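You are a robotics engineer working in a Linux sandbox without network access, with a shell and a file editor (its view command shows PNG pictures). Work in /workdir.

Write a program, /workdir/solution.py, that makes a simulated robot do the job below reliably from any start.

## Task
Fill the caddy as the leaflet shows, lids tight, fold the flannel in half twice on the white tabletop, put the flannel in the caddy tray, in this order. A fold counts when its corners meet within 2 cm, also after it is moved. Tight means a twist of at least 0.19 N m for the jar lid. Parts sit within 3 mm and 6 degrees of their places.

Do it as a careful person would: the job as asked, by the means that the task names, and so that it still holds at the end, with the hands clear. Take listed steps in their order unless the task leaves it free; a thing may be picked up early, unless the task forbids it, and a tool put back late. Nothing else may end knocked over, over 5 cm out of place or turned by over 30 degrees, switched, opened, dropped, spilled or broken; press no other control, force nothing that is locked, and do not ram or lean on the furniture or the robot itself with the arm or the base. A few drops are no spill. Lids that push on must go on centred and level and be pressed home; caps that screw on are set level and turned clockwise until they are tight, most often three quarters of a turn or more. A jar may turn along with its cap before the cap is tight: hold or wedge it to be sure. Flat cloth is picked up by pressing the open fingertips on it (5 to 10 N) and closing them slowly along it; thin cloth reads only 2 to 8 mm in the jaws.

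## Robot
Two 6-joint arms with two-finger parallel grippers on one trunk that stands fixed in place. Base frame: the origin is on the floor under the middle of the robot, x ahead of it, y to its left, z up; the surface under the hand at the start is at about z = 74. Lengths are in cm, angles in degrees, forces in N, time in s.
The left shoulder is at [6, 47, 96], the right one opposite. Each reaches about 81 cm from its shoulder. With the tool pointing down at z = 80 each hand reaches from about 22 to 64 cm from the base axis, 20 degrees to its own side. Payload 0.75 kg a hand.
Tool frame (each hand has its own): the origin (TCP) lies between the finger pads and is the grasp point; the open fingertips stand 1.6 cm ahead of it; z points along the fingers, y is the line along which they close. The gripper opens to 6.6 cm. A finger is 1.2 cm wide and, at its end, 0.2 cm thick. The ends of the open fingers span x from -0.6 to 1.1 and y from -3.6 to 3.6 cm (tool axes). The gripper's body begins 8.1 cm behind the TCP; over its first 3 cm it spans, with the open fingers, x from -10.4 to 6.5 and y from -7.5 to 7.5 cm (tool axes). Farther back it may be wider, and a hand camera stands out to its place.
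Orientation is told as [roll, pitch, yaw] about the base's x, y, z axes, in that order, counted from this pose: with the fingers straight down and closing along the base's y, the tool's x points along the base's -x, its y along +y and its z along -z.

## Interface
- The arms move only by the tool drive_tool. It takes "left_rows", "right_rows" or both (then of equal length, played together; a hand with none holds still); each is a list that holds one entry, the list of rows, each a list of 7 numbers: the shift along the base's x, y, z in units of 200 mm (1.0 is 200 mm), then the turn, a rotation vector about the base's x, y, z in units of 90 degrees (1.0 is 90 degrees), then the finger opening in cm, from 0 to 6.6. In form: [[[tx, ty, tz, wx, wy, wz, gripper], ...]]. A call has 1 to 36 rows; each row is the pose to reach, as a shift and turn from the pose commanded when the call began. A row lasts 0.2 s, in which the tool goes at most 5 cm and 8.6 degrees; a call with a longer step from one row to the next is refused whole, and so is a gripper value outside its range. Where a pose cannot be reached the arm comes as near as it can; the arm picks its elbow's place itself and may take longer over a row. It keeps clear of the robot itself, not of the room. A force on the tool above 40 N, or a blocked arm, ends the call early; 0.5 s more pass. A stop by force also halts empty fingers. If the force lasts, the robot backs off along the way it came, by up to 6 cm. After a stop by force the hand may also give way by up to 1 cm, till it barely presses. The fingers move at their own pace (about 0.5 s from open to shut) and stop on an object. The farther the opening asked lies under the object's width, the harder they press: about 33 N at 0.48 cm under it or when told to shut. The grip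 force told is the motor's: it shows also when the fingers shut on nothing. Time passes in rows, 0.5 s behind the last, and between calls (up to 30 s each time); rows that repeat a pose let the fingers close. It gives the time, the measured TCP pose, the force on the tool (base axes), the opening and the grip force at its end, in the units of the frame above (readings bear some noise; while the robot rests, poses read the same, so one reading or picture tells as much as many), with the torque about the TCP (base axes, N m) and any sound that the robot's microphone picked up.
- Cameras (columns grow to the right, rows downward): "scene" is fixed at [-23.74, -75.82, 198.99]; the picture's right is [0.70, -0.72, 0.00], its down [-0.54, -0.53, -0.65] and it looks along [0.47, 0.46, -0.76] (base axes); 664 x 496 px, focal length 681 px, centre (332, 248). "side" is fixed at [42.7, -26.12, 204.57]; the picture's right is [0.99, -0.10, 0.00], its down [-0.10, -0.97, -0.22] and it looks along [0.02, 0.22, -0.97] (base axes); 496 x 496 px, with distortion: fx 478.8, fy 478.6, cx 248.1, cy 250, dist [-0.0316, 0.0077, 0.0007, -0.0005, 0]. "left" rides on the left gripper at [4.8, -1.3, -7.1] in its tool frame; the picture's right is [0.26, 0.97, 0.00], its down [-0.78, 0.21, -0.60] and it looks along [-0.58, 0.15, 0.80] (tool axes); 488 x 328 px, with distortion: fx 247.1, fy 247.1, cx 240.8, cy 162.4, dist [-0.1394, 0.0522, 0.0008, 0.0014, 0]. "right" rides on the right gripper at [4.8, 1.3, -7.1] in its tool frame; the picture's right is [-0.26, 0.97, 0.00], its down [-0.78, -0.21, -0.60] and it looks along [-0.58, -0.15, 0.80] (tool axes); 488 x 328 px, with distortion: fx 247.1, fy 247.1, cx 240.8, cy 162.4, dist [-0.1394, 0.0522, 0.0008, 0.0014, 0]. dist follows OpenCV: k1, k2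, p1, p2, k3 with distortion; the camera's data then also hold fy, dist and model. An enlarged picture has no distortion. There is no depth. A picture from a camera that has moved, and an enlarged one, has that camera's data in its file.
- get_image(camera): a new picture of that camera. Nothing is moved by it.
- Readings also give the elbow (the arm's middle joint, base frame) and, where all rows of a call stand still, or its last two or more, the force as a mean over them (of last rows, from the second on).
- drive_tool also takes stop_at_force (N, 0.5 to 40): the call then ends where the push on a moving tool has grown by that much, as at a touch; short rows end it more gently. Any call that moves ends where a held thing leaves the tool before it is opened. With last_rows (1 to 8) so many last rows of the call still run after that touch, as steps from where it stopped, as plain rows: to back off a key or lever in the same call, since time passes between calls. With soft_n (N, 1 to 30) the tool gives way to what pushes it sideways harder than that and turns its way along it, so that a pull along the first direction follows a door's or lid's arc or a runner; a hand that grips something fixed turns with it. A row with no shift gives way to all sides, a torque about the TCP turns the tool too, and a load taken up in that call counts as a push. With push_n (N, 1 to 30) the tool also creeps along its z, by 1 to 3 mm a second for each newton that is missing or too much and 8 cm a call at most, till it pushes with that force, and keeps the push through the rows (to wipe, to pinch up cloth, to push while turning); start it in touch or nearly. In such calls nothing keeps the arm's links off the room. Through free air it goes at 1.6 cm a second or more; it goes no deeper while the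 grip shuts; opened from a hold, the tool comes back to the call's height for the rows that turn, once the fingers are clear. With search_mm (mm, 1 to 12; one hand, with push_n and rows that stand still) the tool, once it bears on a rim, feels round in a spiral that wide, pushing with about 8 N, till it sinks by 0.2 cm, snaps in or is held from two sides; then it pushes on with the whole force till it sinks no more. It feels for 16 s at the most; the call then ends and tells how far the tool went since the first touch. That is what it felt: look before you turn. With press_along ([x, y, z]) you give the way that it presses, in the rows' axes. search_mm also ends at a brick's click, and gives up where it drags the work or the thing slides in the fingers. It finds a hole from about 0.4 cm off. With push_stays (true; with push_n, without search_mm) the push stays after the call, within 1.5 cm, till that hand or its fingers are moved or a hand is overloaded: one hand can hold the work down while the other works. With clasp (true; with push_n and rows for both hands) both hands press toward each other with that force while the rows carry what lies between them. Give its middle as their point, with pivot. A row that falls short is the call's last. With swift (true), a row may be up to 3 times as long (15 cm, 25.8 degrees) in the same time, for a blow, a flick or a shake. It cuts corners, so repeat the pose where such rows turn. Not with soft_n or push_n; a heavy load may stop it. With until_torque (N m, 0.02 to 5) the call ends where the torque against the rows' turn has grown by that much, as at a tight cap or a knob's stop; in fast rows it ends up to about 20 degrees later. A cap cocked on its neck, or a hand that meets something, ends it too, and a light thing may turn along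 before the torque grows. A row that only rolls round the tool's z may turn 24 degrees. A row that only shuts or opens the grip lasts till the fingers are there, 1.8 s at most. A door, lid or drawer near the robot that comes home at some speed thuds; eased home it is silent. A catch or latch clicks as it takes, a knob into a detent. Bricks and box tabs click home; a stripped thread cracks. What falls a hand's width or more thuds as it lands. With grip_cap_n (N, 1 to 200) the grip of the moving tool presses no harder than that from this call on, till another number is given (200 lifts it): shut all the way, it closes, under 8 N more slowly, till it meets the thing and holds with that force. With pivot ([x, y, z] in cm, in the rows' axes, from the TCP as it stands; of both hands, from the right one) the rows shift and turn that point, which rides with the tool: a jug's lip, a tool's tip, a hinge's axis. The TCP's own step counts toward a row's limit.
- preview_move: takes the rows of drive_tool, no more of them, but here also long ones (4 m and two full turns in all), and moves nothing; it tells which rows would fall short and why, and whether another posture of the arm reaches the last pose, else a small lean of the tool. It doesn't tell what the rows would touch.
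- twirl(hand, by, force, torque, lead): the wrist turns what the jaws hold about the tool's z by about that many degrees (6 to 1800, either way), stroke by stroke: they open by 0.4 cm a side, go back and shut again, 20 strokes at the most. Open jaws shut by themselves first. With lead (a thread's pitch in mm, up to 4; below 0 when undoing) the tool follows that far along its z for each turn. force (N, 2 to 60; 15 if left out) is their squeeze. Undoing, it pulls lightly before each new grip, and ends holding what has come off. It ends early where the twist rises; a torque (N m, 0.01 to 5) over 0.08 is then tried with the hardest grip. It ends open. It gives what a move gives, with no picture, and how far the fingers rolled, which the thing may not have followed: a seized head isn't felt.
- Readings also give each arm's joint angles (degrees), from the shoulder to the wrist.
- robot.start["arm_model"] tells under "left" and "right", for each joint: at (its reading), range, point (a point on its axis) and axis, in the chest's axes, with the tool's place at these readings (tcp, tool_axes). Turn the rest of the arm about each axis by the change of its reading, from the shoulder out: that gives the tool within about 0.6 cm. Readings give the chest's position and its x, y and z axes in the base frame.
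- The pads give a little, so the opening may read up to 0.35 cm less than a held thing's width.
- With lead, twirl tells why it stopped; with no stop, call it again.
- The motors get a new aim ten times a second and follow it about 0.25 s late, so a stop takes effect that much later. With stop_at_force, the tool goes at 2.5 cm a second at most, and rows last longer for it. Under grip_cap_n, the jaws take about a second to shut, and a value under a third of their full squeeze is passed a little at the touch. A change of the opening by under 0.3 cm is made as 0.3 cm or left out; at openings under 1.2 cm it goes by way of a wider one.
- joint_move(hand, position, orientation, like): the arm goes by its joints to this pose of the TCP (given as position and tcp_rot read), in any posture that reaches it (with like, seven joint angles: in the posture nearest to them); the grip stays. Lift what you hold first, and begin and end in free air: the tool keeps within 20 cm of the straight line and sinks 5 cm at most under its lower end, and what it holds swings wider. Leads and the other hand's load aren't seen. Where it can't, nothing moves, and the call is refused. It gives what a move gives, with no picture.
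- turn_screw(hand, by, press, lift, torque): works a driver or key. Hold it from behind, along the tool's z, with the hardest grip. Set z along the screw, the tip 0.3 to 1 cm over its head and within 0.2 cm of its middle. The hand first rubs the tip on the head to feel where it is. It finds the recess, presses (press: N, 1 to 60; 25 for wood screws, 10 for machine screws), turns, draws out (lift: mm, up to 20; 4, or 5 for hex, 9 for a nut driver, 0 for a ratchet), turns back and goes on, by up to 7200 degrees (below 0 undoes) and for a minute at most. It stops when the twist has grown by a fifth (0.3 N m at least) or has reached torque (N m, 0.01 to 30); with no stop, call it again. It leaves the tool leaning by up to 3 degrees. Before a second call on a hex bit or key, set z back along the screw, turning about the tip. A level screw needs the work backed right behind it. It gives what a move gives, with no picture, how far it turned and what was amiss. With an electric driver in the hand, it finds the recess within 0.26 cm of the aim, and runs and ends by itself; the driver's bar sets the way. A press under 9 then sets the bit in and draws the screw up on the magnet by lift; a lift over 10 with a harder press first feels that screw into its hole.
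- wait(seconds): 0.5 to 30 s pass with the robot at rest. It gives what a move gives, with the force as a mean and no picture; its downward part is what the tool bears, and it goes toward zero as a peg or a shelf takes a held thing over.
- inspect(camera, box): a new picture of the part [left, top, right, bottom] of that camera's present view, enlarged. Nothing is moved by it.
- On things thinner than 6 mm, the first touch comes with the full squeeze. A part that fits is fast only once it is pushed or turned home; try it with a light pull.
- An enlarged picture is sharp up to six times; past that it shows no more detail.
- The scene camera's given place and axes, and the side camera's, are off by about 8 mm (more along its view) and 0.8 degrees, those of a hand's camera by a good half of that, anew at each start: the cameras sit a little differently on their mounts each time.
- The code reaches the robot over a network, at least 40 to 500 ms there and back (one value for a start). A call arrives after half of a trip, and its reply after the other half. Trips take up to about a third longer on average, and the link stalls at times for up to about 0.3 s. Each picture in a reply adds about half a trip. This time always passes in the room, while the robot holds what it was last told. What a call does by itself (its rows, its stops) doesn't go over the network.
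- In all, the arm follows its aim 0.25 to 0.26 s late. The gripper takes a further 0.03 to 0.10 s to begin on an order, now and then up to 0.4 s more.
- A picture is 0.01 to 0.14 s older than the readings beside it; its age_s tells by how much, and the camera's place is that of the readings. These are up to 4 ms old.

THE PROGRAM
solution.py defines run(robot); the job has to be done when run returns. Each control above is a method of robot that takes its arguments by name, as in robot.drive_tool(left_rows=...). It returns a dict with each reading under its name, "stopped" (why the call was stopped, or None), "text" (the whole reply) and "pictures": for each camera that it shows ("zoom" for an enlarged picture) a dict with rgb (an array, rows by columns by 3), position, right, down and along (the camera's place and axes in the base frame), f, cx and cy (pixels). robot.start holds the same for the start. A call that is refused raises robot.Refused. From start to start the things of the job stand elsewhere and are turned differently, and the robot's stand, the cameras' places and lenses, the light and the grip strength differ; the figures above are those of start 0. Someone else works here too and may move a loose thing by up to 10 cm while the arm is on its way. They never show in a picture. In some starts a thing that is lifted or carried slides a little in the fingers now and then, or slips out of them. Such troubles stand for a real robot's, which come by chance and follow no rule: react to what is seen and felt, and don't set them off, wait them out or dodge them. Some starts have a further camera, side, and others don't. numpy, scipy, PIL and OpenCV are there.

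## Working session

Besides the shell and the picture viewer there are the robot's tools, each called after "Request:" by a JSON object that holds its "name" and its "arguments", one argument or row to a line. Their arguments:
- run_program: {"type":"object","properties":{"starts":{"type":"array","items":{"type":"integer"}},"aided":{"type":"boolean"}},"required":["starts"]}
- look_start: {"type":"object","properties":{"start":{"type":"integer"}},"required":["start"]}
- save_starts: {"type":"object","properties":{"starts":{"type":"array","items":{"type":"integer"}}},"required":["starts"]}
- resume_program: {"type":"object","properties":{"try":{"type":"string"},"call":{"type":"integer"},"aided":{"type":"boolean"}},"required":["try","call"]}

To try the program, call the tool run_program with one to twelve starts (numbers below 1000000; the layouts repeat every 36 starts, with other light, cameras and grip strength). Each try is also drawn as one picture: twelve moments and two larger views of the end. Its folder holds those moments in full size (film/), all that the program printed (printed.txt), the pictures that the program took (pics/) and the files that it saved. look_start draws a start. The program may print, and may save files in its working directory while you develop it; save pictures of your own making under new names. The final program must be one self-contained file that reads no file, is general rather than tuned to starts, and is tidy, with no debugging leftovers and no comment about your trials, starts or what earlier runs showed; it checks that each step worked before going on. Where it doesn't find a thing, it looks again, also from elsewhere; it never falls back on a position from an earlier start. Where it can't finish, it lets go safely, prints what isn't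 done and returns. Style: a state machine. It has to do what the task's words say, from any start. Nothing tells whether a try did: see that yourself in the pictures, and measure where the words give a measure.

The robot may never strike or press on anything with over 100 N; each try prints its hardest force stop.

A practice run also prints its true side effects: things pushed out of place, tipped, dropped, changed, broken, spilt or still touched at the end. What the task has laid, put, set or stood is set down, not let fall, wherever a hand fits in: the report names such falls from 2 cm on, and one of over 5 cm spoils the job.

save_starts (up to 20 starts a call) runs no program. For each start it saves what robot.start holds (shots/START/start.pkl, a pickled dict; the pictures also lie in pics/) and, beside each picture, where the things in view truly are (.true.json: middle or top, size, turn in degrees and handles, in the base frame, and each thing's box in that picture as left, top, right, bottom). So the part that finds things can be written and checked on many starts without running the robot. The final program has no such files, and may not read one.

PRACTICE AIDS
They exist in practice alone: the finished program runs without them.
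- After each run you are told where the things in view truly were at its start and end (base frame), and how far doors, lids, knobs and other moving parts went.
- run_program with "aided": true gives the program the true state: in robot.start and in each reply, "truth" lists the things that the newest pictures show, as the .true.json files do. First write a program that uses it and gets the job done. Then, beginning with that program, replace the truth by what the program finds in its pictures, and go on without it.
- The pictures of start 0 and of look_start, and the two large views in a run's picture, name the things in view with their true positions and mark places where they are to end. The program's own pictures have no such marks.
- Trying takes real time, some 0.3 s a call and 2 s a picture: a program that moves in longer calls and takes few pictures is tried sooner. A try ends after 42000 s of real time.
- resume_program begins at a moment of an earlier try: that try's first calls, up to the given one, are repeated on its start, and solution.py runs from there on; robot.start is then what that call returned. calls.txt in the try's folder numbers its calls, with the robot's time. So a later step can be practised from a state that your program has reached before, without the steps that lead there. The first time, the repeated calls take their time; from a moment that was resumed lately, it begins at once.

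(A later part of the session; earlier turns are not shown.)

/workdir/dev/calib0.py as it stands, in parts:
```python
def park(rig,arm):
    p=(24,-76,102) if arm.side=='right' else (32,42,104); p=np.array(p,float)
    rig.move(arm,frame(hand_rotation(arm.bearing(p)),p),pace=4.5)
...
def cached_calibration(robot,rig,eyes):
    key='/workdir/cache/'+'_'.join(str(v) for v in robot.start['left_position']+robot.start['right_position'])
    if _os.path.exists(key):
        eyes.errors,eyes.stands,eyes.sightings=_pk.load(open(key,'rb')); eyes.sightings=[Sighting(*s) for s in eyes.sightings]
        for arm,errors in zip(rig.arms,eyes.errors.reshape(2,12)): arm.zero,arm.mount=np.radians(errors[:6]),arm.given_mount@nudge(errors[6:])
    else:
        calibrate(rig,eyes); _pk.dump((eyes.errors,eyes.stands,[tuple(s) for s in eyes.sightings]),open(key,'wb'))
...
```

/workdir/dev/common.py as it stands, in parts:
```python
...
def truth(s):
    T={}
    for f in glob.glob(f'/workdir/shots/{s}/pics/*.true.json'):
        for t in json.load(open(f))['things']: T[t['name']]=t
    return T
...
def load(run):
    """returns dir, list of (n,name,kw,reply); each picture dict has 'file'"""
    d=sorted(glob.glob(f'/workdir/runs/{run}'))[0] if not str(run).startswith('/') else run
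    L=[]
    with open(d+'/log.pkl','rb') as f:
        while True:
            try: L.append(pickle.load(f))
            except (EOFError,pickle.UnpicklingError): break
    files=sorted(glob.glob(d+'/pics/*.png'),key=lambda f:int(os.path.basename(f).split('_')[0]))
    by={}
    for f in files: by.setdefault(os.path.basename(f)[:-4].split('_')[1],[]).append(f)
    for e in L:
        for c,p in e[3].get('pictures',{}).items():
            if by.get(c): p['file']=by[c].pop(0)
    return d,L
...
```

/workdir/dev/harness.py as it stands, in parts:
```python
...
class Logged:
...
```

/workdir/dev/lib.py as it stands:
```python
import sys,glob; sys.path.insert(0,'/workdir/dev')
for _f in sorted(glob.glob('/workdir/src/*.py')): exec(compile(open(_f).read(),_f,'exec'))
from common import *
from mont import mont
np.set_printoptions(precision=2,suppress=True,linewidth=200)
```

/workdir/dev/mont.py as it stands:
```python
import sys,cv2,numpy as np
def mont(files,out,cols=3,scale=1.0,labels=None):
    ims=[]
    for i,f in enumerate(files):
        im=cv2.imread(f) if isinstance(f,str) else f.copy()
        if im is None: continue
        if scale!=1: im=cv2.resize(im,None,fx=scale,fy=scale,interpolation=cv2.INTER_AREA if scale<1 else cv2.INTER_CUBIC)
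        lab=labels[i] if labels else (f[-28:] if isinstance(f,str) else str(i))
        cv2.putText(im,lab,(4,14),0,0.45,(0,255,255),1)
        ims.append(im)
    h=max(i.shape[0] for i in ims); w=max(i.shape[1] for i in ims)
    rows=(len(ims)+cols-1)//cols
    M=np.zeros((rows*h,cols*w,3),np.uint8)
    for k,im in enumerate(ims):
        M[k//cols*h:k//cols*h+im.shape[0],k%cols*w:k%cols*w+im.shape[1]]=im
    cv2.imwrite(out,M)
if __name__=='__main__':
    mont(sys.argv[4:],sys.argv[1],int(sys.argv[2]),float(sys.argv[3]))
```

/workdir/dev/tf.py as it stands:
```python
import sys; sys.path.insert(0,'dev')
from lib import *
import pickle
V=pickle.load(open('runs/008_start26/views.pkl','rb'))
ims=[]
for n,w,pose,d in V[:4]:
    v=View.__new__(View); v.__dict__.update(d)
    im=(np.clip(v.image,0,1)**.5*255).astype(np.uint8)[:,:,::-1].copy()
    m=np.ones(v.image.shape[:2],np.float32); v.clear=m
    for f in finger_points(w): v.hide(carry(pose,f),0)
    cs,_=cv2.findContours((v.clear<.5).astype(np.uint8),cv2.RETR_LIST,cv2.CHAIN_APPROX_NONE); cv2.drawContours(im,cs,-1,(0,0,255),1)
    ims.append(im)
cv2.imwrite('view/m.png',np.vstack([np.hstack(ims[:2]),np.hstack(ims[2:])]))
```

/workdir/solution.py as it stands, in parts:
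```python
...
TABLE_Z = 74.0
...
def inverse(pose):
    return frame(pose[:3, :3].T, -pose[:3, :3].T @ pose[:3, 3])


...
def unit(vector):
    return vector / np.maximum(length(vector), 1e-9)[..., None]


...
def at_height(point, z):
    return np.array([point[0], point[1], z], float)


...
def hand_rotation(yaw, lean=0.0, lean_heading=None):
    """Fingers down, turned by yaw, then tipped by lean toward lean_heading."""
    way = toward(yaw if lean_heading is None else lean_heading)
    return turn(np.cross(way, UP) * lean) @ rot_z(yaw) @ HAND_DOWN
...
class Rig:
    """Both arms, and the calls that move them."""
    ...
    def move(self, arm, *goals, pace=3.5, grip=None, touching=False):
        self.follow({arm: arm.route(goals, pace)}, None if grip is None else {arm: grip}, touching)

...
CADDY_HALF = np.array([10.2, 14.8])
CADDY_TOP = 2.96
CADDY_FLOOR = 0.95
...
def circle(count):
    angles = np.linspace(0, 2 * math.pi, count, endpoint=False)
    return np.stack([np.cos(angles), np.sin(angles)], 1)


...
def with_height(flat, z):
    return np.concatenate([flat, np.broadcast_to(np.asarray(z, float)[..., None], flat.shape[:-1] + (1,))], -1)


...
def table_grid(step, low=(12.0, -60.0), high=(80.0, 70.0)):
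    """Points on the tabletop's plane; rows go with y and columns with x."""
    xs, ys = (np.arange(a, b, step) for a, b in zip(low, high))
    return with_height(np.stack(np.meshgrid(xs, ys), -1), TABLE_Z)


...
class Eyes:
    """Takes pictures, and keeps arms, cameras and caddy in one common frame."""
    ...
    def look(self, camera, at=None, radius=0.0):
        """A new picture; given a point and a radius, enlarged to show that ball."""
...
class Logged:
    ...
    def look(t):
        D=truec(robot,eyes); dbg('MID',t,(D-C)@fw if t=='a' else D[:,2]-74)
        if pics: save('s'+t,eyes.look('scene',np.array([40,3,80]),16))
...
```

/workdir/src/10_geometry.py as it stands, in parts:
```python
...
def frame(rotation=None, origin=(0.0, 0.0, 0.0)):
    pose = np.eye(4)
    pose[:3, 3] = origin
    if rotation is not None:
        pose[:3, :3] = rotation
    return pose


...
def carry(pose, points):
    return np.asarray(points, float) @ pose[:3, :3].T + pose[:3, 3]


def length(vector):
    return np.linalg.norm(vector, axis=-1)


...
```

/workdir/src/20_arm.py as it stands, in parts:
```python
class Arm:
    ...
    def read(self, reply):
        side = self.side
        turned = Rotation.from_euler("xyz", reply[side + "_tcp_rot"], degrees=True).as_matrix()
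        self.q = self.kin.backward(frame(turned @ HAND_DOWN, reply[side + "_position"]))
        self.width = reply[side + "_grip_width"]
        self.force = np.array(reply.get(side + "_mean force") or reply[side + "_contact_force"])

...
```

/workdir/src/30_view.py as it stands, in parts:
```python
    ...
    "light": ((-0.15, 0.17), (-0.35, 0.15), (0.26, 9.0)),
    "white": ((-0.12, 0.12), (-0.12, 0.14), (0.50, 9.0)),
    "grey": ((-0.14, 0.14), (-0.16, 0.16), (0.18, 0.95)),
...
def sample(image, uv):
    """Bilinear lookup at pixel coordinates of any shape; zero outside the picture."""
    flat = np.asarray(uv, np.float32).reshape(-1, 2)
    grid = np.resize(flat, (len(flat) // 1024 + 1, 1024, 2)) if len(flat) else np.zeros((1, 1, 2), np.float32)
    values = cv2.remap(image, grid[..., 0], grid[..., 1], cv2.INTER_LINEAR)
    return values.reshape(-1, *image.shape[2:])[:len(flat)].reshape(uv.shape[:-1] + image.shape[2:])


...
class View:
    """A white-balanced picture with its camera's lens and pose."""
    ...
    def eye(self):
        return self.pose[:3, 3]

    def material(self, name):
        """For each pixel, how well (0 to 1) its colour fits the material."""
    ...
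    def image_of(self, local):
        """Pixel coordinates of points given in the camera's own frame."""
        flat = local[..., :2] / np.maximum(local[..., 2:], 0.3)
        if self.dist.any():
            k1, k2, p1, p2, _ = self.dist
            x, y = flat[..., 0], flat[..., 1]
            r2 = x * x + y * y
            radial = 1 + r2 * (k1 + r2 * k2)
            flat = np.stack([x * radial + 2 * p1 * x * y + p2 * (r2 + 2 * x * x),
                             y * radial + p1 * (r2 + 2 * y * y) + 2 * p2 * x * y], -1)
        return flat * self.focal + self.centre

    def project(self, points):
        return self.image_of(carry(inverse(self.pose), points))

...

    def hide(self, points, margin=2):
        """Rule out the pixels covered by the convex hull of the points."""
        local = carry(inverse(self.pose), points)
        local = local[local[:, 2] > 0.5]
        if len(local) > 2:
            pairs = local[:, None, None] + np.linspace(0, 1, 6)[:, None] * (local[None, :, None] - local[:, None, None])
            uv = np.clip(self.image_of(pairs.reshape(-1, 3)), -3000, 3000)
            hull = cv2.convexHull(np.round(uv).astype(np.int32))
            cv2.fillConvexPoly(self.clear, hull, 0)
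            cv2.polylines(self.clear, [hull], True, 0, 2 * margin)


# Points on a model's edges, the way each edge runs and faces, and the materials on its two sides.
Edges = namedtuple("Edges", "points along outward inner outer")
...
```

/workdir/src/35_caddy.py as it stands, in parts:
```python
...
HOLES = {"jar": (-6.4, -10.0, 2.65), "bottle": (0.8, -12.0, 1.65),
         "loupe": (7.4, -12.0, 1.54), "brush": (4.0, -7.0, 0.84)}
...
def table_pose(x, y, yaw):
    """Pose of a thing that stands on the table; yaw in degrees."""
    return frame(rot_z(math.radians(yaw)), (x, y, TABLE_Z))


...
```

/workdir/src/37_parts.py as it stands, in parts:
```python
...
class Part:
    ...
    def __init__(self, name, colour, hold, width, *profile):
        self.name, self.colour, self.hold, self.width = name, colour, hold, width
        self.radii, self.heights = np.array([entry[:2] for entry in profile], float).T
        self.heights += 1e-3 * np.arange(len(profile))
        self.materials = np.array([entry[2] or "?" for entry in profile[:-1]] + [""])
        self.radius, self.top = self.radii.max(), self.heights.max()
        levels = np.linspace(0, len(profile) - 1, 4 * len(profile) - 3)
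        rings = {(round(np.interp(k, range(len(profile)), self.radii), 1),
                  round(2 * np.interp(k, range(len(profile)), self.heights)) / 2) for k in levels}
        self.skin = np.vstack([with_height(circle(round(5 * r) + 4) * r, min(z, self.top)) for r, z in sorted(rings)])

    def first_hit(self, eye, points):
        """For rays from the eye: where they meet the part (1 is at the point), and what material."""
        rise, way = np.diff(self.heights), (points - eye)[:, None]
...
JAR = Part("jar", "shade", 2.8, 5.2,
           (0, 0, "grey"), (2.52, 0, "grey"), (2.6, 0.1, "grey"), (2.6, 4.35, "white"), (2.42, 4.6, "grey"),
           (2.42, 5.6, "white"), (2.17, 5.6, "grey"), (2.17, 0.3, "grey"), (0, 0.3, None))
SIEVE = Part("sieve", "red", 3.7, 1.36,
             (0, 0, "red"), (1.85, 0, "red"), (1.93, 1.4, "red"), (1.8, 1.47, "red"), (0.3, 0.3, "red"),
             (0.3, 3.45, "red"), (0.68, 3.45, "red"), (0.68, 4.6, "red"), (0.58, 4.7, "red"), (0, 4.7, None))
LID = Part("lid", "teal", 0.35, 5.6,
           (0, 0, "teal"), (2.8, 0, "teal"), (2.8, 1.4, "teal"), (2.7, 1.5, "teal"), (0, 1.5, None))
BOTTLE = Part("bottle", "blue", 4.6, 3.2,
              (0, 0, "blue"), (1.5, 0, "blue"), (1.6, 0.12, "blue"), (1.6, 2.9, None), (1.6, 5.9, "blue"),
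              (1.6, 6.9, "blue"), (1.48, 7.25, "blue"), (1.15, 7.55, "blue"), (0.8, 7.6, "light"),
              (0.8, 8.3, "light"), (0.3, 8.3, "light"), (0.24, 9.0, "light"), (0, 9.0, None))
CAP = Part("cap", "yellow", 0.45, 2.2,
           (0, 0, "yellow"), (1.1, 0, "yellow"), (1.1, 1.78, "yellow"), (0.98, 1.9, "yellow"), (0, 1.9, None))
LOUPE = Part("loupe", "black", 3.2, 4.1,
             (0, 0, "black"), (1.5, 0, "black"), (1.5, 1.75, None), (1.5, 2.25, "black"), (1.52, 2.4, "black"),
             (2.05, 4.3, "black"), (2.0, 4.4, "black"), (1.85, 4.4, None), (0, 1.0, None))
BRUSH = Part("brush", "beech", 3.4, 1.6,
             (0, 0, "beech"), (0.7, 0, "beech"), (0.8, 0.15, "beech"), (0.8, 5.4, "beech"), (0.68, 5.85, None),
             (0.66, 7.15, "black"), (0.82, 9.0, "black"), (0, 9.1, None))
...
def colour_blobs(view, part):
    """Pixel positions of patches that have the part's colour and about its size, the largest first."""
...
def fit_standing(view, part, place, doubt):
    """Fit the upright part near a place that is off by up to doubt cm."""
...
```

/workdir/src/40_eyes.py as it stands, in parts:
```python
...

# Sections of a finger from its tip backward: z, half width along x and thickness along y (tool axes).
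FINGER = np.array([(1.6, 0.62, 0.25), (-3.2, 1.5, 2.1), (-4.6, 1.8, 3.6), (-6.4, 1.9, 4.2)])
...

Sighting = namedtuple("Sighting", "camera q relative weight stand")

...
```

View /workdir/view/m.png

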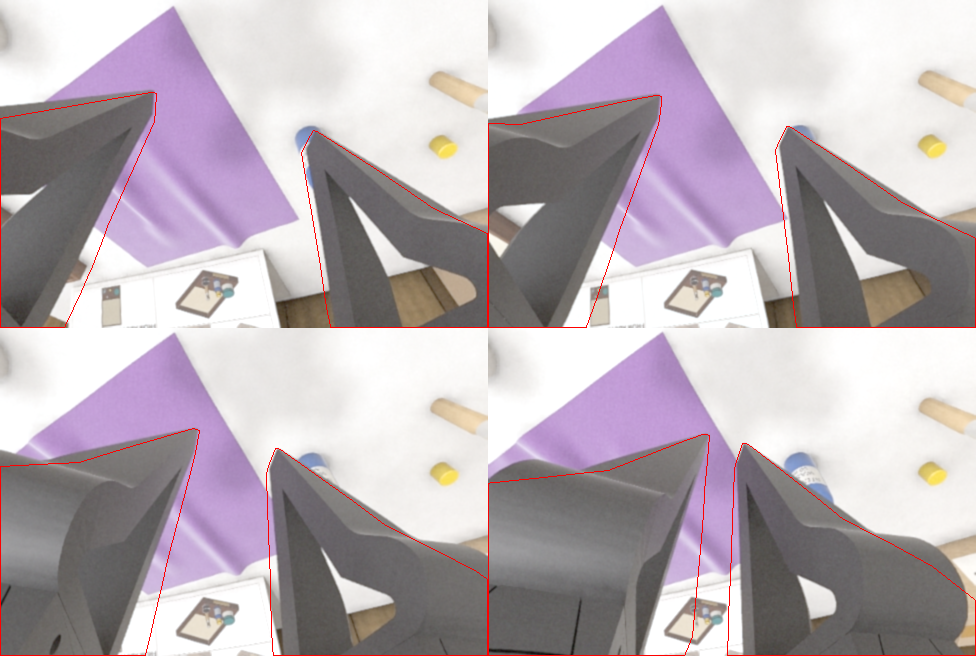

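View /workdir/view/a.png

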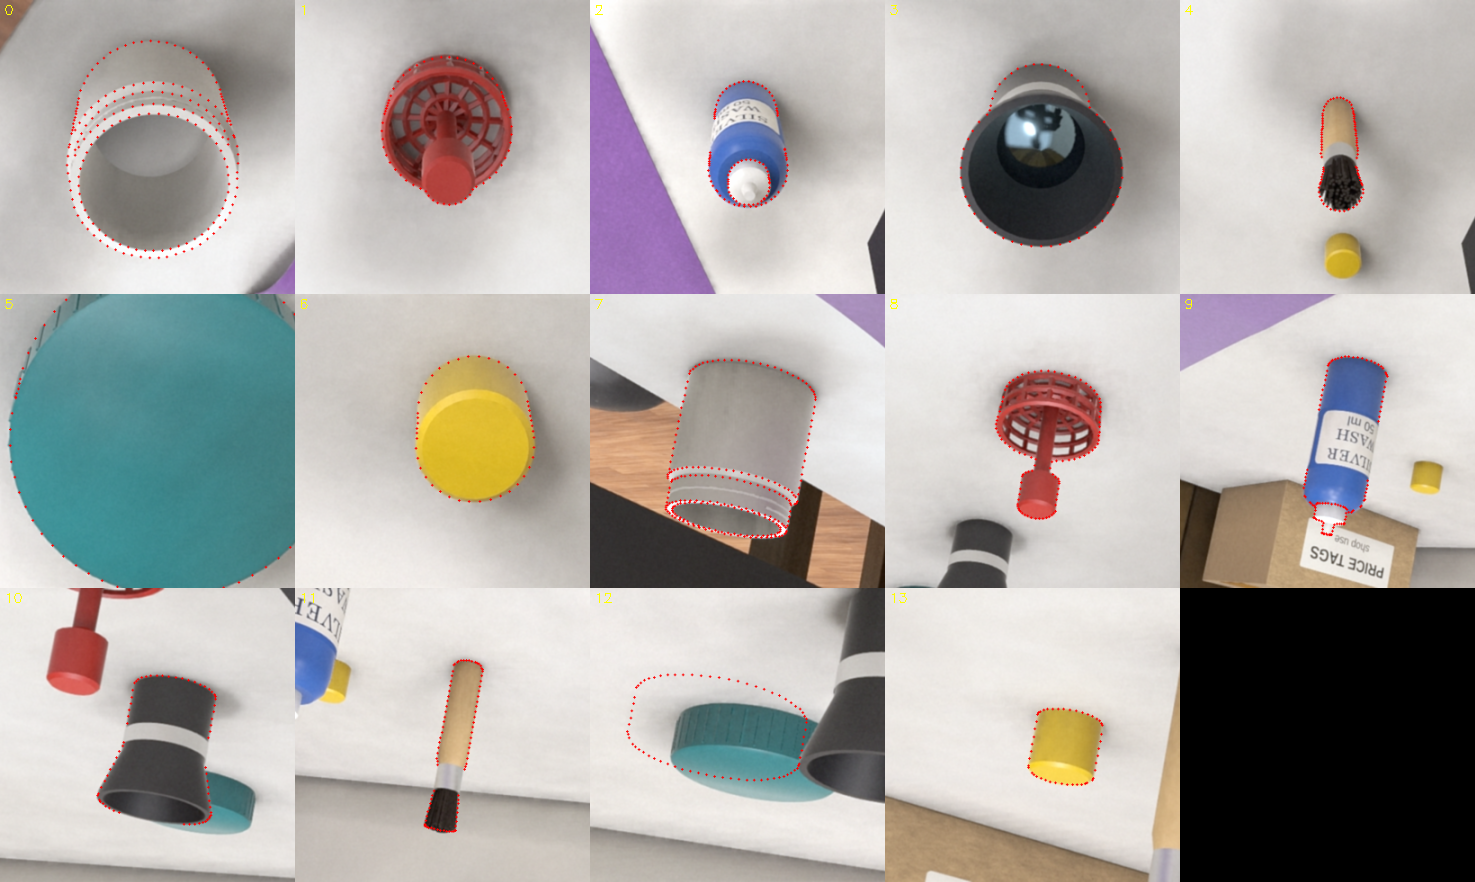

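```bash
cd /workdir && cat > dev/tf2.py <<'EOF'
import sys; sys.path.insert(0,'dev')
from lib import *
import pickle
from scipy.optimize import minimize
V=pickle.load(open('runs/008_start26/views.pkl','rb'))[:4]; D=[]
for n,w,pose,d in V:
    v=View.__new__(View); v.__dict__.update(d)
    m=((np.abs(v.features[0])<.13)&(np.abs(v.features[1])<.2)&(v.features[2]<.42)).astype(np.uint8)
    m=cv2.morphologyEx(m,cv2.MORPH_OPEN,np.ones((5,5),np.uint8))
    n_,lab,st,_=cv2.connectedComponentsWithStats(m); m=np.isin(lab,[k for k in range(1,n_) if st[k,4]>3000])
    D.append((v,w,pose,m))
def pts(F,w): return [np.array([(x,s*(w/2+y),z) for z,lo,hi,t in F[k:k+2] for x in (lo,hi) for y in (0,t)]) for s in (-1,1) for k in range(len(F)-1)]
def masks(F):
    out=[]
    for v,w,pose,m in D:
        v.clear=np.ones(m.shape,np.float32)
        for f in pts(F,w): v.hide(carry(pose,f),0)
        out.append(v.clear<.5)
    return out
def F_of(p): return np.array([(1.6,-.6,.62,.25),(p[0],p[1],p[2],p[3]),(p[4],p[5],p[6],p[7]),(-6.4,p[5],p[6],p[8])])
p0=np.array([-3.0,-.8,1.8,2.0,-4.4,-.9,2.2,3.2,3.6])
def cost(p): return sum(6*(d[3]&~h).sum()+(h&~d[3]).sum() for d,h in zip(D,masks(F_of(p))))+300*((p-p0)**2).sum()
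r=minimize(cost,p0,method='Nelder-Mead',options=dict(maxfev=700,initial_simplex=np.vstack([p0,p0+.35*np.eye(9)]))); print(F_of(r.x),r.fun)
ims=[]
for (v,w,pose,m),h in zip(D,masks(F_of(r.x))):
    im=(np.clip(v.image,0,1)**.5*255).astype(np.uint8)[:,:,::-1].copy(); cs,_=cv2.findContours(h.astype(np.uint8),cv2.RETR_LIST,cv2.CHAIN_APPROX_NONE); cv2.drawContours(im,cs,-1,(0,0,255),1); ims.append(im)
cv2.imwrite('view/m.png',np.vstack([np.hstack(ims[:2]),np.hstack(ims[2:])]))
EOF
python3 dev/tf2.py
```

```text
[[ 1.6  -0.6   0.62  0.25]
 [-3.25 -0.98  1.61  2.39]
 [-4.27 -1.52  2.16  3.38]
 [-6.4  -1.52  2.16  4.19]] 41536.38154813849
```

View /workdir/view/m.png

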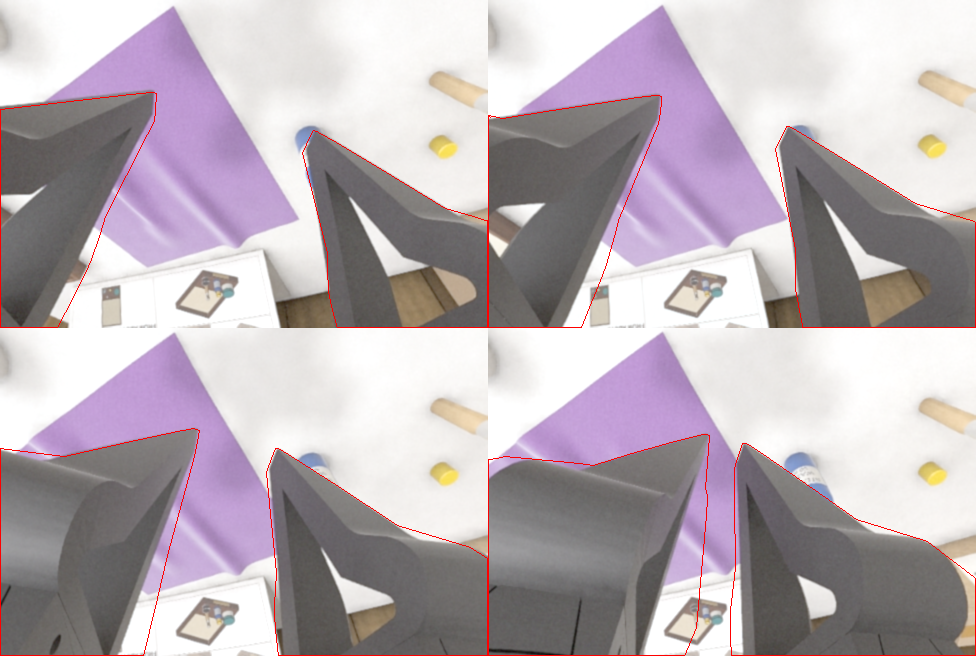

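```bash
cd /workdir && python3 - <<'EOF'
p='/workdir/src/40_eyes.py'; s=open(p).read()
a=s.index('# Sections of a finger'); b=s.index('Sighting =')
s=s[:a]+'''# Sections of a finger from its tip backward: z, lowest and highest x, thickness along y (tool axes).
FINGER = np.array([(1.6, -0.6, 0.62, 0.25), (-3.2, -1.0, 1.65, 2.4), (-4.3, -1.5, 2.2, 3.4), (-6.4, -1.5, 2.2, 4.2)])


def finger_points(width):
    """Corners of the fingers' convex pieces, in the tool frame."""
    return [np.array([(x, side * (width / 2 + y), z) for z, low, high, thick in FINGER[k:k + 2]
                      for x in (low, high) for y in (0, thick)])
            for side in (-1, 1) for k in range(len(FINGER) - 1)]


'''+s[b:]
open(p,'w').write(s)
EOF
cat > dev/t9.py <<'EOF'
import sys; sys.path.insert(0,'dev')
from lib import *
sh=np.array([6,-47])
def dist(c):
    P=table_pose(*c['centre'][:2],c['yaw']); return [length(carry(P,[*HOLES[h][:2],0])[:2]-sh) for h in HOLES]
D=np.array([dist(truth(s)['caddy']) for s in range(36)]); print(np.sort(D,0)[-6:].T, D.min(0))
for d in sorted(glob.glob('runs/0*')):
    if not os.path.exists(d+'/log.pkl'): continue
    try: _,L=load(os.path.basename(d))
    except Exception: continue
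    last={}
    for e in L:
        for t in e[3].get('truth') or []:
            n=t['name']
            if n in ('flannel','caddy tray') or 'centre' not in t: continue
            if n in last and length(np.subtract(t['centre'],last[n]['centre']))>3.5:
                r=e[3]; print(d[5:],e[0],'t',r.get('t'),n[-6:],last[n]['centre'][:2],last[n]['yaw'],'->',t['centre'][:2],t['yaw'],np.round(dist(t)) if n=='caddy' else '')
            last[n]=t
EOF
python3 dev/t9.py | awk '{k=$1; sub(/^[0-9]+_/,"",k); if (NR<6 || c[k $5]++<2) print}' | head -40
```

```text
[[47.62 48.55 48.69 48.7  52.23 52.42]
 [51.31 51.32 51.53 51.88 53.95 56.31]
 [53.98 54.5  55.8  55.87 57.86 58.81]
 [47.98 48.53 49.83 49.86 51.84 52.85]] [25.48 23.11 23.58 28.1 ]
020_start105 52 t 101.1 caddy [48.1, -32.4] 70.0 -> [51.2, -35.8] 69.0 [52. 57. 61. 55.]
020_start177 21 t 56.2 caddy [46.9, -31.1] 70.0 -> [38.4, -34.9] 69.0 [40. 45. 49. 43.]
020_start33 43 t 95.1 ng jar [33.8, 26.8] -13.0 -> [34.6, 23.0] -12.0 
040_start33 20 t 43.1 caddy [46.9, -31.0] 70.0 -> [39.6, -32.5] 67.0 [41. 46. 50. 44.]
```

```bash
cd /workdir && cat > src/50_bench.py <<'EOF'
# ---------------------------------------------------------------- what stands where

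# Where each part's foot belongs, in the caddy's frame.
SEATS = {part: np.array([*HOLES[hole][:2], CADDY_FLOOR + rise]) for part, hole, rise in (
    (JAR, "jar", 0.0), (SIEVE, "jar", 0.3), (LID, "jar", 4.3), (BOTTLE, "bottle", 0.0),
    (CAP, "bottle", 7.55), (LOUPE, "loupe", 0.0), (BRUSH, "brush", 0.0))}

# The gripper's body and its camera as boxes (tool axes): lowest x, highest x, half width, front z.
HAND_BOXES = ((-10.4, 6.5, 7.5, -8.1), (2.5, 6.8, 3.7, -6.0))
HAND_CORNERS = np.array([(x, side * y, z) for x, y, z in ((-10.4, 4, -8.1), (6.8, 4, -6), (-3, 7.5, -8.1),
                                                         (3, 7.5, -8.1), (0, 4, 1.6)) for side in (-1, 1)])
PLATFORM_EDGE, PLATFORM_TOP = 17.5, 84.0


def hand_gap(points, width):
    """How far the hand, open that wide, stays from points given in its own frame."""
    x, y, z = points[:, 0], np.abs(points[:, 1]), points[:, 2]
    low, high, thick = (np.interp(-z, -FINGER[:, 0], FINGER[:, k]) for k in (1, 2, 3))
    boxes = ((low, high, width / 2 + thick, FINGER[0, 0]), *HAND_BOXES)
    return min(np.max([a - x, x - b, y - half, z - front], axis=0).min(initial=9.0) for a, b, half, front in boxes)


def part_gap(points, part):
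    """How far a part stays from points given in its own frame."""
    return np.maximum(length(points[:, :2]) - part.radius, -points[:, 2]).min(initial=9.0)


class Bench:
    """The parts' places, and a map of where the tabletop is bare or covered by the flannel."""

    STEP = 0.4

    def __init__(self, eyes):
        self.eyes = eyes
        self.loose = {}
        self.seated = []
        self.grid = table_grid(self.STEP)
        self.bare = np.zeros(self.grid.shape[:2], bool)
        self.cloth = np.zeros(self.grid.shape[:2], bool)
        self.sharpness = np.zeros(self.grid.shape[:2])
        self.far = np.array([58.0, 62.0])

    def seat(self, part):
        return carry(self.eyes.caddy, SEATS[part])

    def standing(self, but=()):
        """Each known part with the place of its foot."""
        places = {**self.loose, **{part: self.seat(part) for part in self.seated}}
        return {part: place for part, place in places.items() if part not in but}

    def hide_parts(self, view, but=()):
        for part, place in self.standing(but).items():
            view.hide(part.outline + place)

    def obstacles(self, but=()):
        xs, ys = (np.linspace(-half, half, round(half / 0.6)) for half in CADDY_HALF)
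        deck = with_height(np.stack(np.meshgrid(xs, ys), -1).reshape(-1, 2), CADDY_TOP)
        return np.vstack([carry(self.eyes.caddy, deck)]
                         + [part.skin + place for part, place in self.standing(but).items()])

    def room_gap(self, pose):
        """How far the hand stays inside the space above the things, and clear of the robot's platform."""
        x, y, z = carry(pose, HAND_CORNERS).T
        return min((self.far[0] + 0.3 * (z - TABLE_Z) - x).min() + 1.0, (self.far[1] - y).min() + 1.0,
                   np.maximum(x - PLATFORM_EDGE, z - PLATFORM_TOP).min())

    def chart(self, view):
        """Enter what a picture shows of the tabletop, where it shows it best."""
        uv = view.project(self.grid)
        sight = self.grid - view.eye
        sharpness = ((sample(view.clear, uv) > 0.99) * (unit(sight) @ view.pose[:3, 2] > 0.6)
                     * np.abs(sight[..., 2]) / length(sight) ** 2)
        better = sharpness > self.sharpness
        self.bare[better] = sample(view.material("table"), uv)[better] > 0.5
        self.cloth[better] = sample(view.material("purple"), uv)[better] > 0.5
        self.sharpness[better] = sharpness[better]

    def detect(self, view, part):
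        """The best fit of a loose, upright part anywhere in the picture, or None."""
        fits = []
        for place in [p for p in colour_blobs(view, part) if self.may_stand_at(p)][:5]:
            fit = fit_standing(view, part, at_height(place, TABLE_Z), 1.0 + part.top / 5)
            if convinces(fit) and self.may_stand_at(fit.pose[:3, 3]):
                fits.append(fit)
        return max(fits, key=lambda fit: fit.support * fit.count ** 0.5, default=None)

    def may_stand_at(self, place):
        in_caddy = np.all(np.abs(carry(inverse(self.eyes.caddy), place)[:2]) < CADDY_HALF)
        return 18.0 < place[0] < 72.0 and -45.0 < place[1] < 68.0 and not in_caddy

    def put(self, part, place):
        self.loose[part] = at_height(place, TABLE_Z)
        self.far = np.maximum(self.far, place[:2] + [part.radius + 2.0, 8.0])

    def free_spots(self, part):
        """Places where the part could stand within both hands' reach, the handiest first."""
        size = 2 * math.ceil((part.radius + 0.6) / self.STEP) + 1
        disc = cv2.getStructuringElement(cv2.MORPH_ELLIPSE, (size, size))
        bare = cv2.morphologyEx(self.bare.astype(np.uint8), cv2.MORPH_CLOSE, np.ones((3, 3), np.uint8))
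        on_bare, on_top = (cv2.erode(mask, disc)[::3, ::3] > 0 for mask in (bare, bare | self.cloth))
        spots = self.grid[::3, ::3]
        reach = np.max([length((spots - arm.kin.shoulder)[..., :2]) for arm in self.eyes.rig.arms], axis=0)
        cost = np.maximum(reach, 54.0) + 0.05 * reach + 12.0 * ~on_bare + np.maximum(26.0 - spots[..., 0], 0)
        for other, place in self.standing([part]).items():
            cost += 3.0 * np.maximum(5.0 + other.radius + part.radius / 2 - length((spots - place)[..., :2]), 0)
        off_caddy = (np.abs(carry(inverse(self.eyes.caddy), spots)[..., :2]) - CADDY_HALF).max(-1)
        usable = on_top & (reach < 64.0) & (off_caddy > part.radius + 2.5)
        return spots[usable][np.argsort(cost[usable])]
EOF
python3 - <<'EOF'
p='/workdir/src/37_parts.py'; s=open(p).read()
s=s.replace('''for r, z in sorted(rings)])
''','''for r, z in sorted(rings)])
        self.outline = np.vstack([with_height(circle(10) * 1.06 * r, z)
                                  for r, z in zip(self.radii, self.heights) if r > 0.5])
''')
s+='''

def convinces(fit):
    return fit.support > 0.42 and fit.count >= 15
'''
open(p,'w').write(s)
p='/workdir/src/30_view.py'; s=open(p).read()
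s=s.replace('''    "white": (''','''    "table": ((-0.14, 0.14), (-0.18, 0.16), (0.36, 9.0)),
    "white": (''')
a=s.index('    def hide(self'); b=s.index('# Points on a model')
s=s[:a]+'''    def hide(self, points, margin=2):
        """Rule out the pixels covered by the convex hull of the points."""
        local = carry(inverse(self.pose), points)
        local = local[local[:, 2] > 0.5]
        if len(local) > 2:
            corners = local[cv2.convexHull((local[:, :2] / local[:, 2:]).astype(np.float32), returnPoints=False)[:, 0]]
            border = np.linspace(corners, np.roll(corners, -1, axis=0), 8, axis=1).reshape(-1, 3)
            outline = np.round(np.clip(self.image_of(border), -3000, 3000)).astype(np.int32)
            cv2.fillPoly(self.clear, [outline], 0)
            cv2.polylines(self.clear, [outline], True, 0, 2 * margin)


'''+s[b:]
s=s.replace("r2 = x * x + y * y\n","r2 = np.minimum(x * x + y * y, 2.5)\n")
open(p,'w').write(s)
EOF
cat > dev/mk2.sh <<'EOF'
#!/bin/bash
cd /workdir; rm -f cache/count; cat src/*.py dev/harness.py dev/calib0.py "$@" > solution.py; python3 -m py_compile solution.py && echo ok
EOF
chmod +x dev/mk2.sh
cat > dev/exp31.py <<'EOF'
def main(robot):
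    robot=Logged(robot); rig=Rig(robot); eyes=Eyes(rig); cached_calibration(robot,rig,eyes); park(rig,rig.right); A=rig.left; store=[]
    for p in ((24,8,102),(23,36,102),(34,36,102),(45,36,102),(54,36,99)):
        rig.move(A,frame(hand_rotation(math.radians(15)),p),pace=4.5); v=eyes.look('left'); store.append(vars(v))
    eyes.look('scene'); _pk.dump((store,eyes.stands[-1],robot.truth),open('views.pkl','wb'))
EOF
dev/mk2.sh dev/exp31.py; python3 dev/tf.py
```

```text
ok
```

Request:
{"name": "run_program", "arguments": {
  "starts": [2,15,25,20,33,4,17,22],
  "aided": true
}}

```text
start 2: the program ran to its end; ended at 102 s after 47 calls; force stops 0; side effects: none; picture: runs/045_start2/film.png
truly, at the start (base frame, cm): caddy middle [49.0, -27.3, 75.5], turned -7.0 degrees; soaking jar middle [29.2, 21.6, 76.8], turned -34.0 degrees; ring sieve middle [51.7, 45.2, 76.3], turned 97.0 degrees; silver wash bottle middle [38.8, 37.7, 78.5], turned 160.0 degrees; eye loupe middle [31.7, 42.3, 76.2], turned -136.0 degrees; ring brush middle [40.4, 31.8, 78.5], turned -93.0 degrees; jar lid middle [54.3, 36.7, 74.7], turned -100.0 degrees; bottle cap middle [44.9, 23.0, 75.0], turned 52.0 degrees; flannel middle [45.9, 6.4, 74.2], its own corners [[29.5, 19.3, 74.4], [32.6, -9.2, 74.2], [62.1, -6.4, 74.1], [59.3, 22.1, 74.1]], 97% lying open; white tabletop top [56.2, 7.5, 74.0], turned -90.0 degrees; caddy tray top [49.6, -22.8, 74.8], turned -7.0 degrees
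truly, at the end (base frame, cm): caddy middle [49.0, -27.3, 75.5], turned -7.0 degrees; soaking jar middle [29.2, 21.6, 76.8], turned -34.0 degrees; ring sieve middle [51.7, 45.2, 76.3], turned 97.0 degrees; silver wash bottle middle [38.8, 37.7, 78.5], turned 160.0 degrees; eye loupe middle [31.7, 42.3, 76.2], turned -136.0 degrees; ring brush middle [40.4, 31.8, 78.5], turned -93.0 degrees; jar lid middle [54.3, 36.7, 74.7], turned -100.0 degrees; bottle cap middle [44.9, 23.0, 75.0], turned 52.0 degrees; flannel middle [45.9, 6.4, 74.2], its own corners [[29.5, 19.3, 74.4], [32.6, -9.2, 74.2], [62.1, -6.4, 74.1], [59.3, 22.1, 74.1]], 97% lying open; white tabletop top [56.2, 7.5, 74.0], turned -90.0 degrees; caddy tray top [49.6, -22.8, 74.8], turned -7.0 degrees; supply carton middle [80.5, 47.0, 79.0], turned -87.0 degrees

start 15: the program ran to its end; ended at 89 s after 50 calls; force stops 0; side effects: none; picture: runs/045_start15/film.png
truly, at the start (base frame, cm): caddy middle [40.8, -27.4, 75.5], turned 94.0 degrees; soaking jar middle [53.3, 26.9, 76.8], turned -82.0 degrees; ring sieve middle [28.7, 30.4, 76.3], turned -65.0 degrees; silver wash bottle middle [30.9, -2.3, 78.5], turned 114.0 degrees; eye loupe middle [49.2, 48.7, 76.2], turned 84.0 degrees; ring brush middle [50.5, 43.9, 78.5], turned -67.0 degrees; jar lid middle [35.7, 48.7, 74.7], turned 28.0 degrees; bottle cap middle [43.0, 26.5, 75.0], turned 8.0 degrees; flannel middle [48.2, 4.5, 74.2], its own corners [[31.9, 17.2, 74.1], [34.9, -11.2, 74.3], [64.5, -8.3, 74.1], [61.6, 20.2, 74.1]], 96% lying open; white tabletop top [56.2, 7.5, 74.0], turned -90.0 degrees; caddy tray top [36.3, -27.7, 74.8], turned 94.0 degrees
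truly, at the end (base frame, cm): caddy middle [40.8, -27.4, 75.5], turned 94.0 degrees; soaking jar middle [53.3, 26.9, 76.8], turned -82.0 degrees; ring sieve middle [28.7, 30.4, 76.3], turned -65.0 degrees; silver wash bottle middle [30.9, -2.3, 78.5], turned 114.0 degrees; eye loupe middle [49.2, 48.7, 76.2], turned 84.0 degrees; ring brush middle [50.5, 43.9, 78.5], turned -67.0 degrees; jar lid middle [35.7, 48.7, 74.7], turned 28.0 degrees; bottle cap middle [43.0, 26.5, 75.0], turned 8.0 degrees; flannel middle [48.2, 4.5, 74.2], its own corners [[31.9, 17.2, 74.1], [34.9, -11.2, 74.3], [64.5, -8.3, 74.1], [61.6, 20.2, 74.1]], 96% lying open; white tabletop top [56.2, 7.5, 74.0], turned -90.0 degrees; caddy tray top [36.3, -27.7, 74.8], turned 94.0 degrees; supply carton middle [80.5, 47.0, 79.0], turned -87.0 degrees

start 25: the program ran to its end; ended at 99 s after 47 calls; force stops 0; side effects: none; picture: runs/045_start25/film.png
truly, at the start (base frame, cm): caddy middle [42.2, -31.5, 75.5], turned -66.0 degrees; soaking jar middle [30.8, 26.0, 76.8], turned 155.0 degrees; ring sieve middle [39.4, 28.4, 76.3], turned 116.0 degrees; silver wash bottle middle [23.6, 35.7, 78.5], turned -170.0 degrees; eye loupe middle [22.7, 18.9, 76.2], turned 177.0 degrees; ring brush middle [23.2, 40.5, 78.5], turned -92.0 degrees; jar lid middle [51.4, 38.4, 74.7], turned -68.0 degrees; bottle cap middle [23.4, -10.4, 75.0], turned 41.0 degrees; flannel middle [43.2, 4.5, 74.2], its own corners [[26.9, 17.2, 74.1], [29.9, -11.2, 74.3], [59.5, -8.3, 74.1], [56.6, 20.2, 74.1]], 96% lying open; white tabletop top [51.2, 7.5, 74.0], turned -90.0 degrees; caddy tray top [46.4, -29.6, 74.8], turned -66.0 degrees
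truly, at the end (base frame, cm): caddy middle [42.2, -31.5, 75.5], turned -66.0 degrees; soaking jar middle [30.8, 26.0, 76.8], turned 155.0 degrees; ring sieve middle [39.4, 28.4, 76.3], turned 116.0 degrees; silver wash bottle middle [23.6, 35.7, 78.5], turned -170.0 degrees; eye loupe middle [22.7, 18.9, 76.2], turned 177.0 degrees; ring brush middle [23.2, 40.5, 78.5], turned -92.0 degrees; jar lid middle [51.4, 38.4, 74.7], turned -68.0 degrees; bottle cap middle [23.4, -10.4, 75.0], turned 41.0 degrees; flannel middle [43.2, 4.5, 74.2], its own corners [[26.9, 17.2, 74.1], [29.9, -11.2, 74.3], [59.5, -8.3, 74.1], [56.6, 20.2, 74.1]], 96% lying open; white tabletop top [51.2, 7.5, 74.0], turned -90.0 degrees; caddy tray top [46.4, -29.6, 74.8], turned -66.0 degrees; supply carton middle [75.5, 47.0, 79.0], turned -87.0 degrees

start 20: the program ran to its end; ended at 88 s after 50 calls; force stops 0; side effects: none; picture: runs/045_start20/film.png
truly, at the start (base frame, cm): caddy middle [38.1, -32.7, 75.5], turned -70.0 degrees; soaking jar middle [22.0, -1.2, 76.8], turned 49.0 degrees; ring sieve middle [48.7, 48.6, 76.3], turned -50.0 degrees; silver wash bottle middle [37.4, 53.2, 78.5], turned 144.0 degrees; eye loupe middle [44.5, 36.2, 76.2], turned -50.0 degrees; ring brush middle [32.3, 47.7, 78.5], turned -55.0 degrees; jar lid middle [24.7, 30.0, 74.7], turned 173.0 degrees; bottle cap middle [21.8, 7.6, 75.0], turned -155.0 degrees; flannel middle [44.4, 8.5, 74.2], its own corners [[28.7, 22.0, 74.1], [30.4, -6.5, 74.3], [60.1, -5.1, 74.1], [58.5, 23.6, 74.1]], 97% lying open; white tabletop top [51.2, 7.5, 74.0], turned -90.0 degrees; caddy tray top [42.5, -31.1, 74.8], turned -70.0 degrees; leaflet middle [72.2, -1.6, 87.3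], turned -88.0 degrees
truly, at the end (base frame, cm): caddy middle [38.1, -32.7, 75.5], turned -70.0 degrees; soaking jar middle [22.0, -1.2, 76.8], turned 49.0 degrees; ring sieve middle [48.7, 48.6, 76.3], turned -50.0 degrees; silver wash bottle middle [37.4, 53.2, 78.5], turned 144.0 degrees; eye loupe middle [44.5, 36.2, 76.2], turned -50.0 degrees; ring brush middle [32.3, 47.7, 78.5], turned -55.0 degrees; jar lid middle [24.7, 30.0, 74.7], turned 173.0 degrees; bottle cap middle [21.8, 7.6, 75.0], turned -155.0 degrees; flannel middle [44.4, 8.5, 74.2], its own corners [[28.7, 22.0, 74.1], [30.4, -6.5, 74.3], [60.1, -5.1, 74.1], [58.5, 23.6, 74.1]], 97% lying open; white tabletop top [51.2, 7.5, 74.0], turned -90.0 degrees; caddy tray top [42.5, -31.1, 74.8], turned -70.0 degrees; supply carton middle [75.5, 47.0, 79.0], turned -87.0 degrees

start 33: the program ran to its end; ended at 13 s after 12 calls; force stops 0; side effects: none; picture: runs/045_start33/film.png
truly, at the start (base frame, cm): caddy middle [46.9, -31.0, 75.5], turned 70.0 degrees; soaking jar middle [32.6, 28.0, 76.8], turned -9.0 degrees; ring sieve middle [32.9, 40.0, 76.3], turned 20.0 degrees; silver wash bottle middle [48.6, 54.4, 78.5], turned 135.0 degrees; eye loupe middle [44.2, 34.2, 76.2], turned -122.0 degrees; ring brush middle [26.3, 32.2, 78.5], turned -59.0 degrees; jar lid middle [54.0, 41.6, 74.7], turned 42.0 degrees; bottle cap middle [50.0, 23.3, 75.0], turned -127.0 degrees; flannel middle [47.0, 6.3, 74.2], its own corners [[30.8, 19.1, 74.1], [33.7, -9.3, 74.3], [63.2, -6.6, 74.1], [60.5, 21.9, 74.1]], 97% lying open; white tabletop top [56.2, 7.5, 74.0], turned -90.0 degrees; caddy tray top [42.6, -29.5, 74.8], turned 70.0 degrees
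truly, at the end (base frame, cm): caddy middle [46.9, -31.0, 75.5], turned 70.0 degrees; soaking jar middle [32.6, 28.0, 76.8], turned -9.0 degrees; ring sieve middle [32.9, 40.0, 76.3], turned 20.0 degrees; silver wash bottle middle [48.6, 54.4, 78.5], turned 135.0 degrees; eye loupe middle [44.2, 34.2, 76.2], turned -122.0 degrees; ring brush middle [26.3, 32.2, 78.5], turned -59.0 degrees; jar lid middle [54.0, 41.6, 74.7], turned 42.0 degrees; bottle cap middle [50.0, 23.3, 75.0], turned -127.0 degrees; flannel middle [47.0, 6.3, 74.2], its own corners [[30.8, 19.1, 74.1], [33.7, -9.3, 74.3], [63.2, -6.6, 74.1], [60.5, 21.9, 74.1]], 97% lying open; white tabletop top [56.2, 7.5, 74.0], turned -90.0 degrees; caddy tray top [42.6, -29.5, 74.8], turned 70.0 degrees; supply carton middle [80.5, 47.0, 79.0], turned -87.0 degrees

start 4: the program ran to its end; ended at 94 s after 50 calls; force stops 0; side effects: none; picture: runs/045_start4/film.png
truly, at the start (base frame, cm): caddy middle [45.1, -30.3, 75.5], turned -108.0 degrees; soaking jar middle [50.6, 52.4, 76.8], turned 92.0 degrees; ring sieve middle [41.0, 31.6, 76.3], turned 24.0 degrees; silver wash bottle middle [32.1, -8.8, 78.5], turned 175.0 degrees; eye loupe middle [27.9, 37.3, 76.2], turned 118.0 degrees; ring brush middle [34.3, 33.1, 78.5], turned -107.0 degrees; jar lid middle [57.5, 27.4, 74.7], turned -25.0 degrees; bottle cap middle [47.5, 21.1, 75.0], turned -12.0 degrees; flannel middle [48.2, 4.5, 74.2], its own corners [[31.9, 17.2, 74.1], [34.9, -11.2, 74.3], [64.5, -8.3, 74.1], [61.6, 20.2, 74.1]], 96% lying open; white tabletop top [56.2, 7.5, 74.0], turned -90.0 degrees; caddy tray top [49.5, -31.7, 74.8], turned -108.0 degrees
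truly, at the end (base frame, cm): caddy middle [45.1, -30.3, 75.5], turned -108.0 degrees; soaking jar middle [50.6, 52.4, 76.8], turned 92.0 degrees; ring sieve middle [41.0, 31.6, 76.3], turned 24.0 degrees; silver wash bottle middle [32.1, -8.8, 78.5], turned 175.0 degrees; eye loupe middle [27.9, 37.3, 76.2], turned 118.0 degrees; ring brush middle [34.3, 33.1, 78.5], turned -107.0 degrees; jar lid middle [57.5, 27.4, 74.7], turned -25.0 degrees; bottle cap middle [47.5, 21.1, 75.0], turned -12.0 degrees; flannel middle [48.2, 4.5, 74.2], its own corners [[31.9, 17.2, 74.1], [34.9, -11.2, 74.3], [64.5, -8.3, 74.1], [61.6, 20.2, 74.1]], 96% lying open; white tabletop top [56.2, 7.5, 74.0], turned -90.0 degrees; caddy tray top [49.5, -31.7, 74.8], turned -108.0 degrees; supply carton middle [80.5, 47.0, 79.0], turned -87.0 degrees

start 17: the program ran to its end; ended at 113 s after 49 calls; force stops 0; side effects: none; picture: runs/045_start17/film.png
truly, at the start (base frame, cm): caddy middle [46.0, -31.0, 75.5], turned -77.0 degrees; soaking jar middle [61.1, 40.4, 76.8], turned 134.0 degrees; ring sieve middle [56.3, 22.7, 76.3], turned 109.0 degrees; silver wash bottle middle [36.4, 49.0, 78.5], turned 91.0 degrees; eye loupe middle [43.2, 35.5, 76.2], turned -102.0 degrees; ring brush middle [37.1, 38.1, 78.5], turned -125.0 degrees; jar lid middle [30.2, 21.7, 74.7], turned 19.0 degrees; bottle cap middle [31.8, 35.5, 75.0], turned -167.0 degrees; flannel middle [50.7, 4.0, 74.2], its own corners [[34.2, 16.3, 74.1], [37.8, -12.0, 74.3], [67.4, -8.5, 74.4], [63.7, 20.0, 74.1]], 97% lying open; white tabletop top [56.2, 7.5, 74.0], turned -90.0 degrees; caddy tray top [50.4, -30.0, 74.8], turned -77.0 degrees; leaflet middle [76.9, -2.3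, 87.3], turned -93.0 degrees
truly, at the end (base frame, cm): caddy middle [46.0, -31.0, 75.5], turned -77.0 degrees; soaking jar middle [61.1, 40.4, 76.8], turned 134.0 degrees; ring sieve middle [56.3, 22.7, 76.3], turned 109.0 degrees; silver wash bottle middle [36.4, 49.0, 78.5], turned 91.0 degrees; eye loupe middle [43.2, 35.5, 76.2], turned -102.0 degrees; ring brush middle [37.1, 38.1, 78.5], turned -125.0 degrees; jar lid middle [30.2, 21.7, 74.7], turned 19.0 degrees; bottle cap middle [31.8, 35.5, 75.0], turned -167.0 degrees; flannel middle [50.7, 4.0, 74.2], its own corners [[34.2, 16.3, 74.1], [37.8, -12.0, 74.3], [67.4, -8.5, 74.4], [63.7, 20.0, 74.1]], 97% lying open; white tabletop top [56.2, 7.5, 74.0], turned -90.0 degrees; caddy tray top [50.4, -30.0, 74.8], turned -77.0 degrees; supply carton middle [80.5, 47.0, 79.0], turned -87.0 degrees

start 22: the program ran to its end; ended at 85 s after 47 calls; force stops 0; side effects: none; picture: runs/045_start22/film.png
truly, at the start (base frame, cm): caddy middle [39.9, -27.0, 75.5], turned 110.0 degrees; soaking jar middle [36.4, 55.4, 76.8], turned 158.0 degrees; ring sieve middle [34.0, 30.6, 76.3], turned -14.0 degrees; silver wash bottle middle [23.8, 21.4, 78.5], turned -2.0 degrees; eye loupe middle [53.1, 37.9, 76.2], turned -1.0 degrees; ring brush middle [38.7, 38.2, 78.5], turned -99.0 degrees; jar lid middle [34.2, 44.4, 74.7], turned -96.0 degrees; bottle cap middle [33.0, 37.0, 75.0], turned -108.0 degrees; flannel middle [45.4, 9.7, 74.2], its own corners [[28.8, 22.0, 74.1], [32.6, -6.3, 74.3], [62.0, -2.7, 74.1], [58.3, 25.8, 74.1]], 97% lying open; white tabletop top [51.2, 12.5, 74.0], turned -90.0 degrees; caddy tray top [35.6, -28.5, 74.8], turned 110.0 degrees
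truly, at the end (base frame, cm): caddy middle [39.9, -27.0, 75.5], turned 110.0 degrees; soaking jar middle [36.4, 55.4, 76.8], turned 158.0 degrees; ring sieve middle [34.0, 30.6, 76.3], turned -14.0 degrees; silver wash bottle middle [23.8, 21.4, 78.5], turned -2.0 degrees; eye loupe middle [53.1, 37.9, 76.2], turned -1.0 degrees; ring brush middle [38.7, 38.2, 78.5], turned -99.0 degrees; jar lid middle [34.2, 44.4, 74.7], turned -96.0 degrees; bottle cap middle [33.0, 37.0, 75.0], turned -108.0 degrees; flannel middle [45.4, 9.7, 74.2], its own corners [[28.8, 22.0, 74.1], [32.6, -6.3, 74.3], [62.0, -2.7, 74.1], [58.3, 25.8, 74.1]], 97% lying open; white tabletop top [51.2, 12.5, 74.0], turned -90.0 degrees; caddy tray top [35.6, -28.5, 74.8], turned 110.0 degrees; supply carton middle [75.5, 52.0, 79.0], turned -87.0 degrees
```

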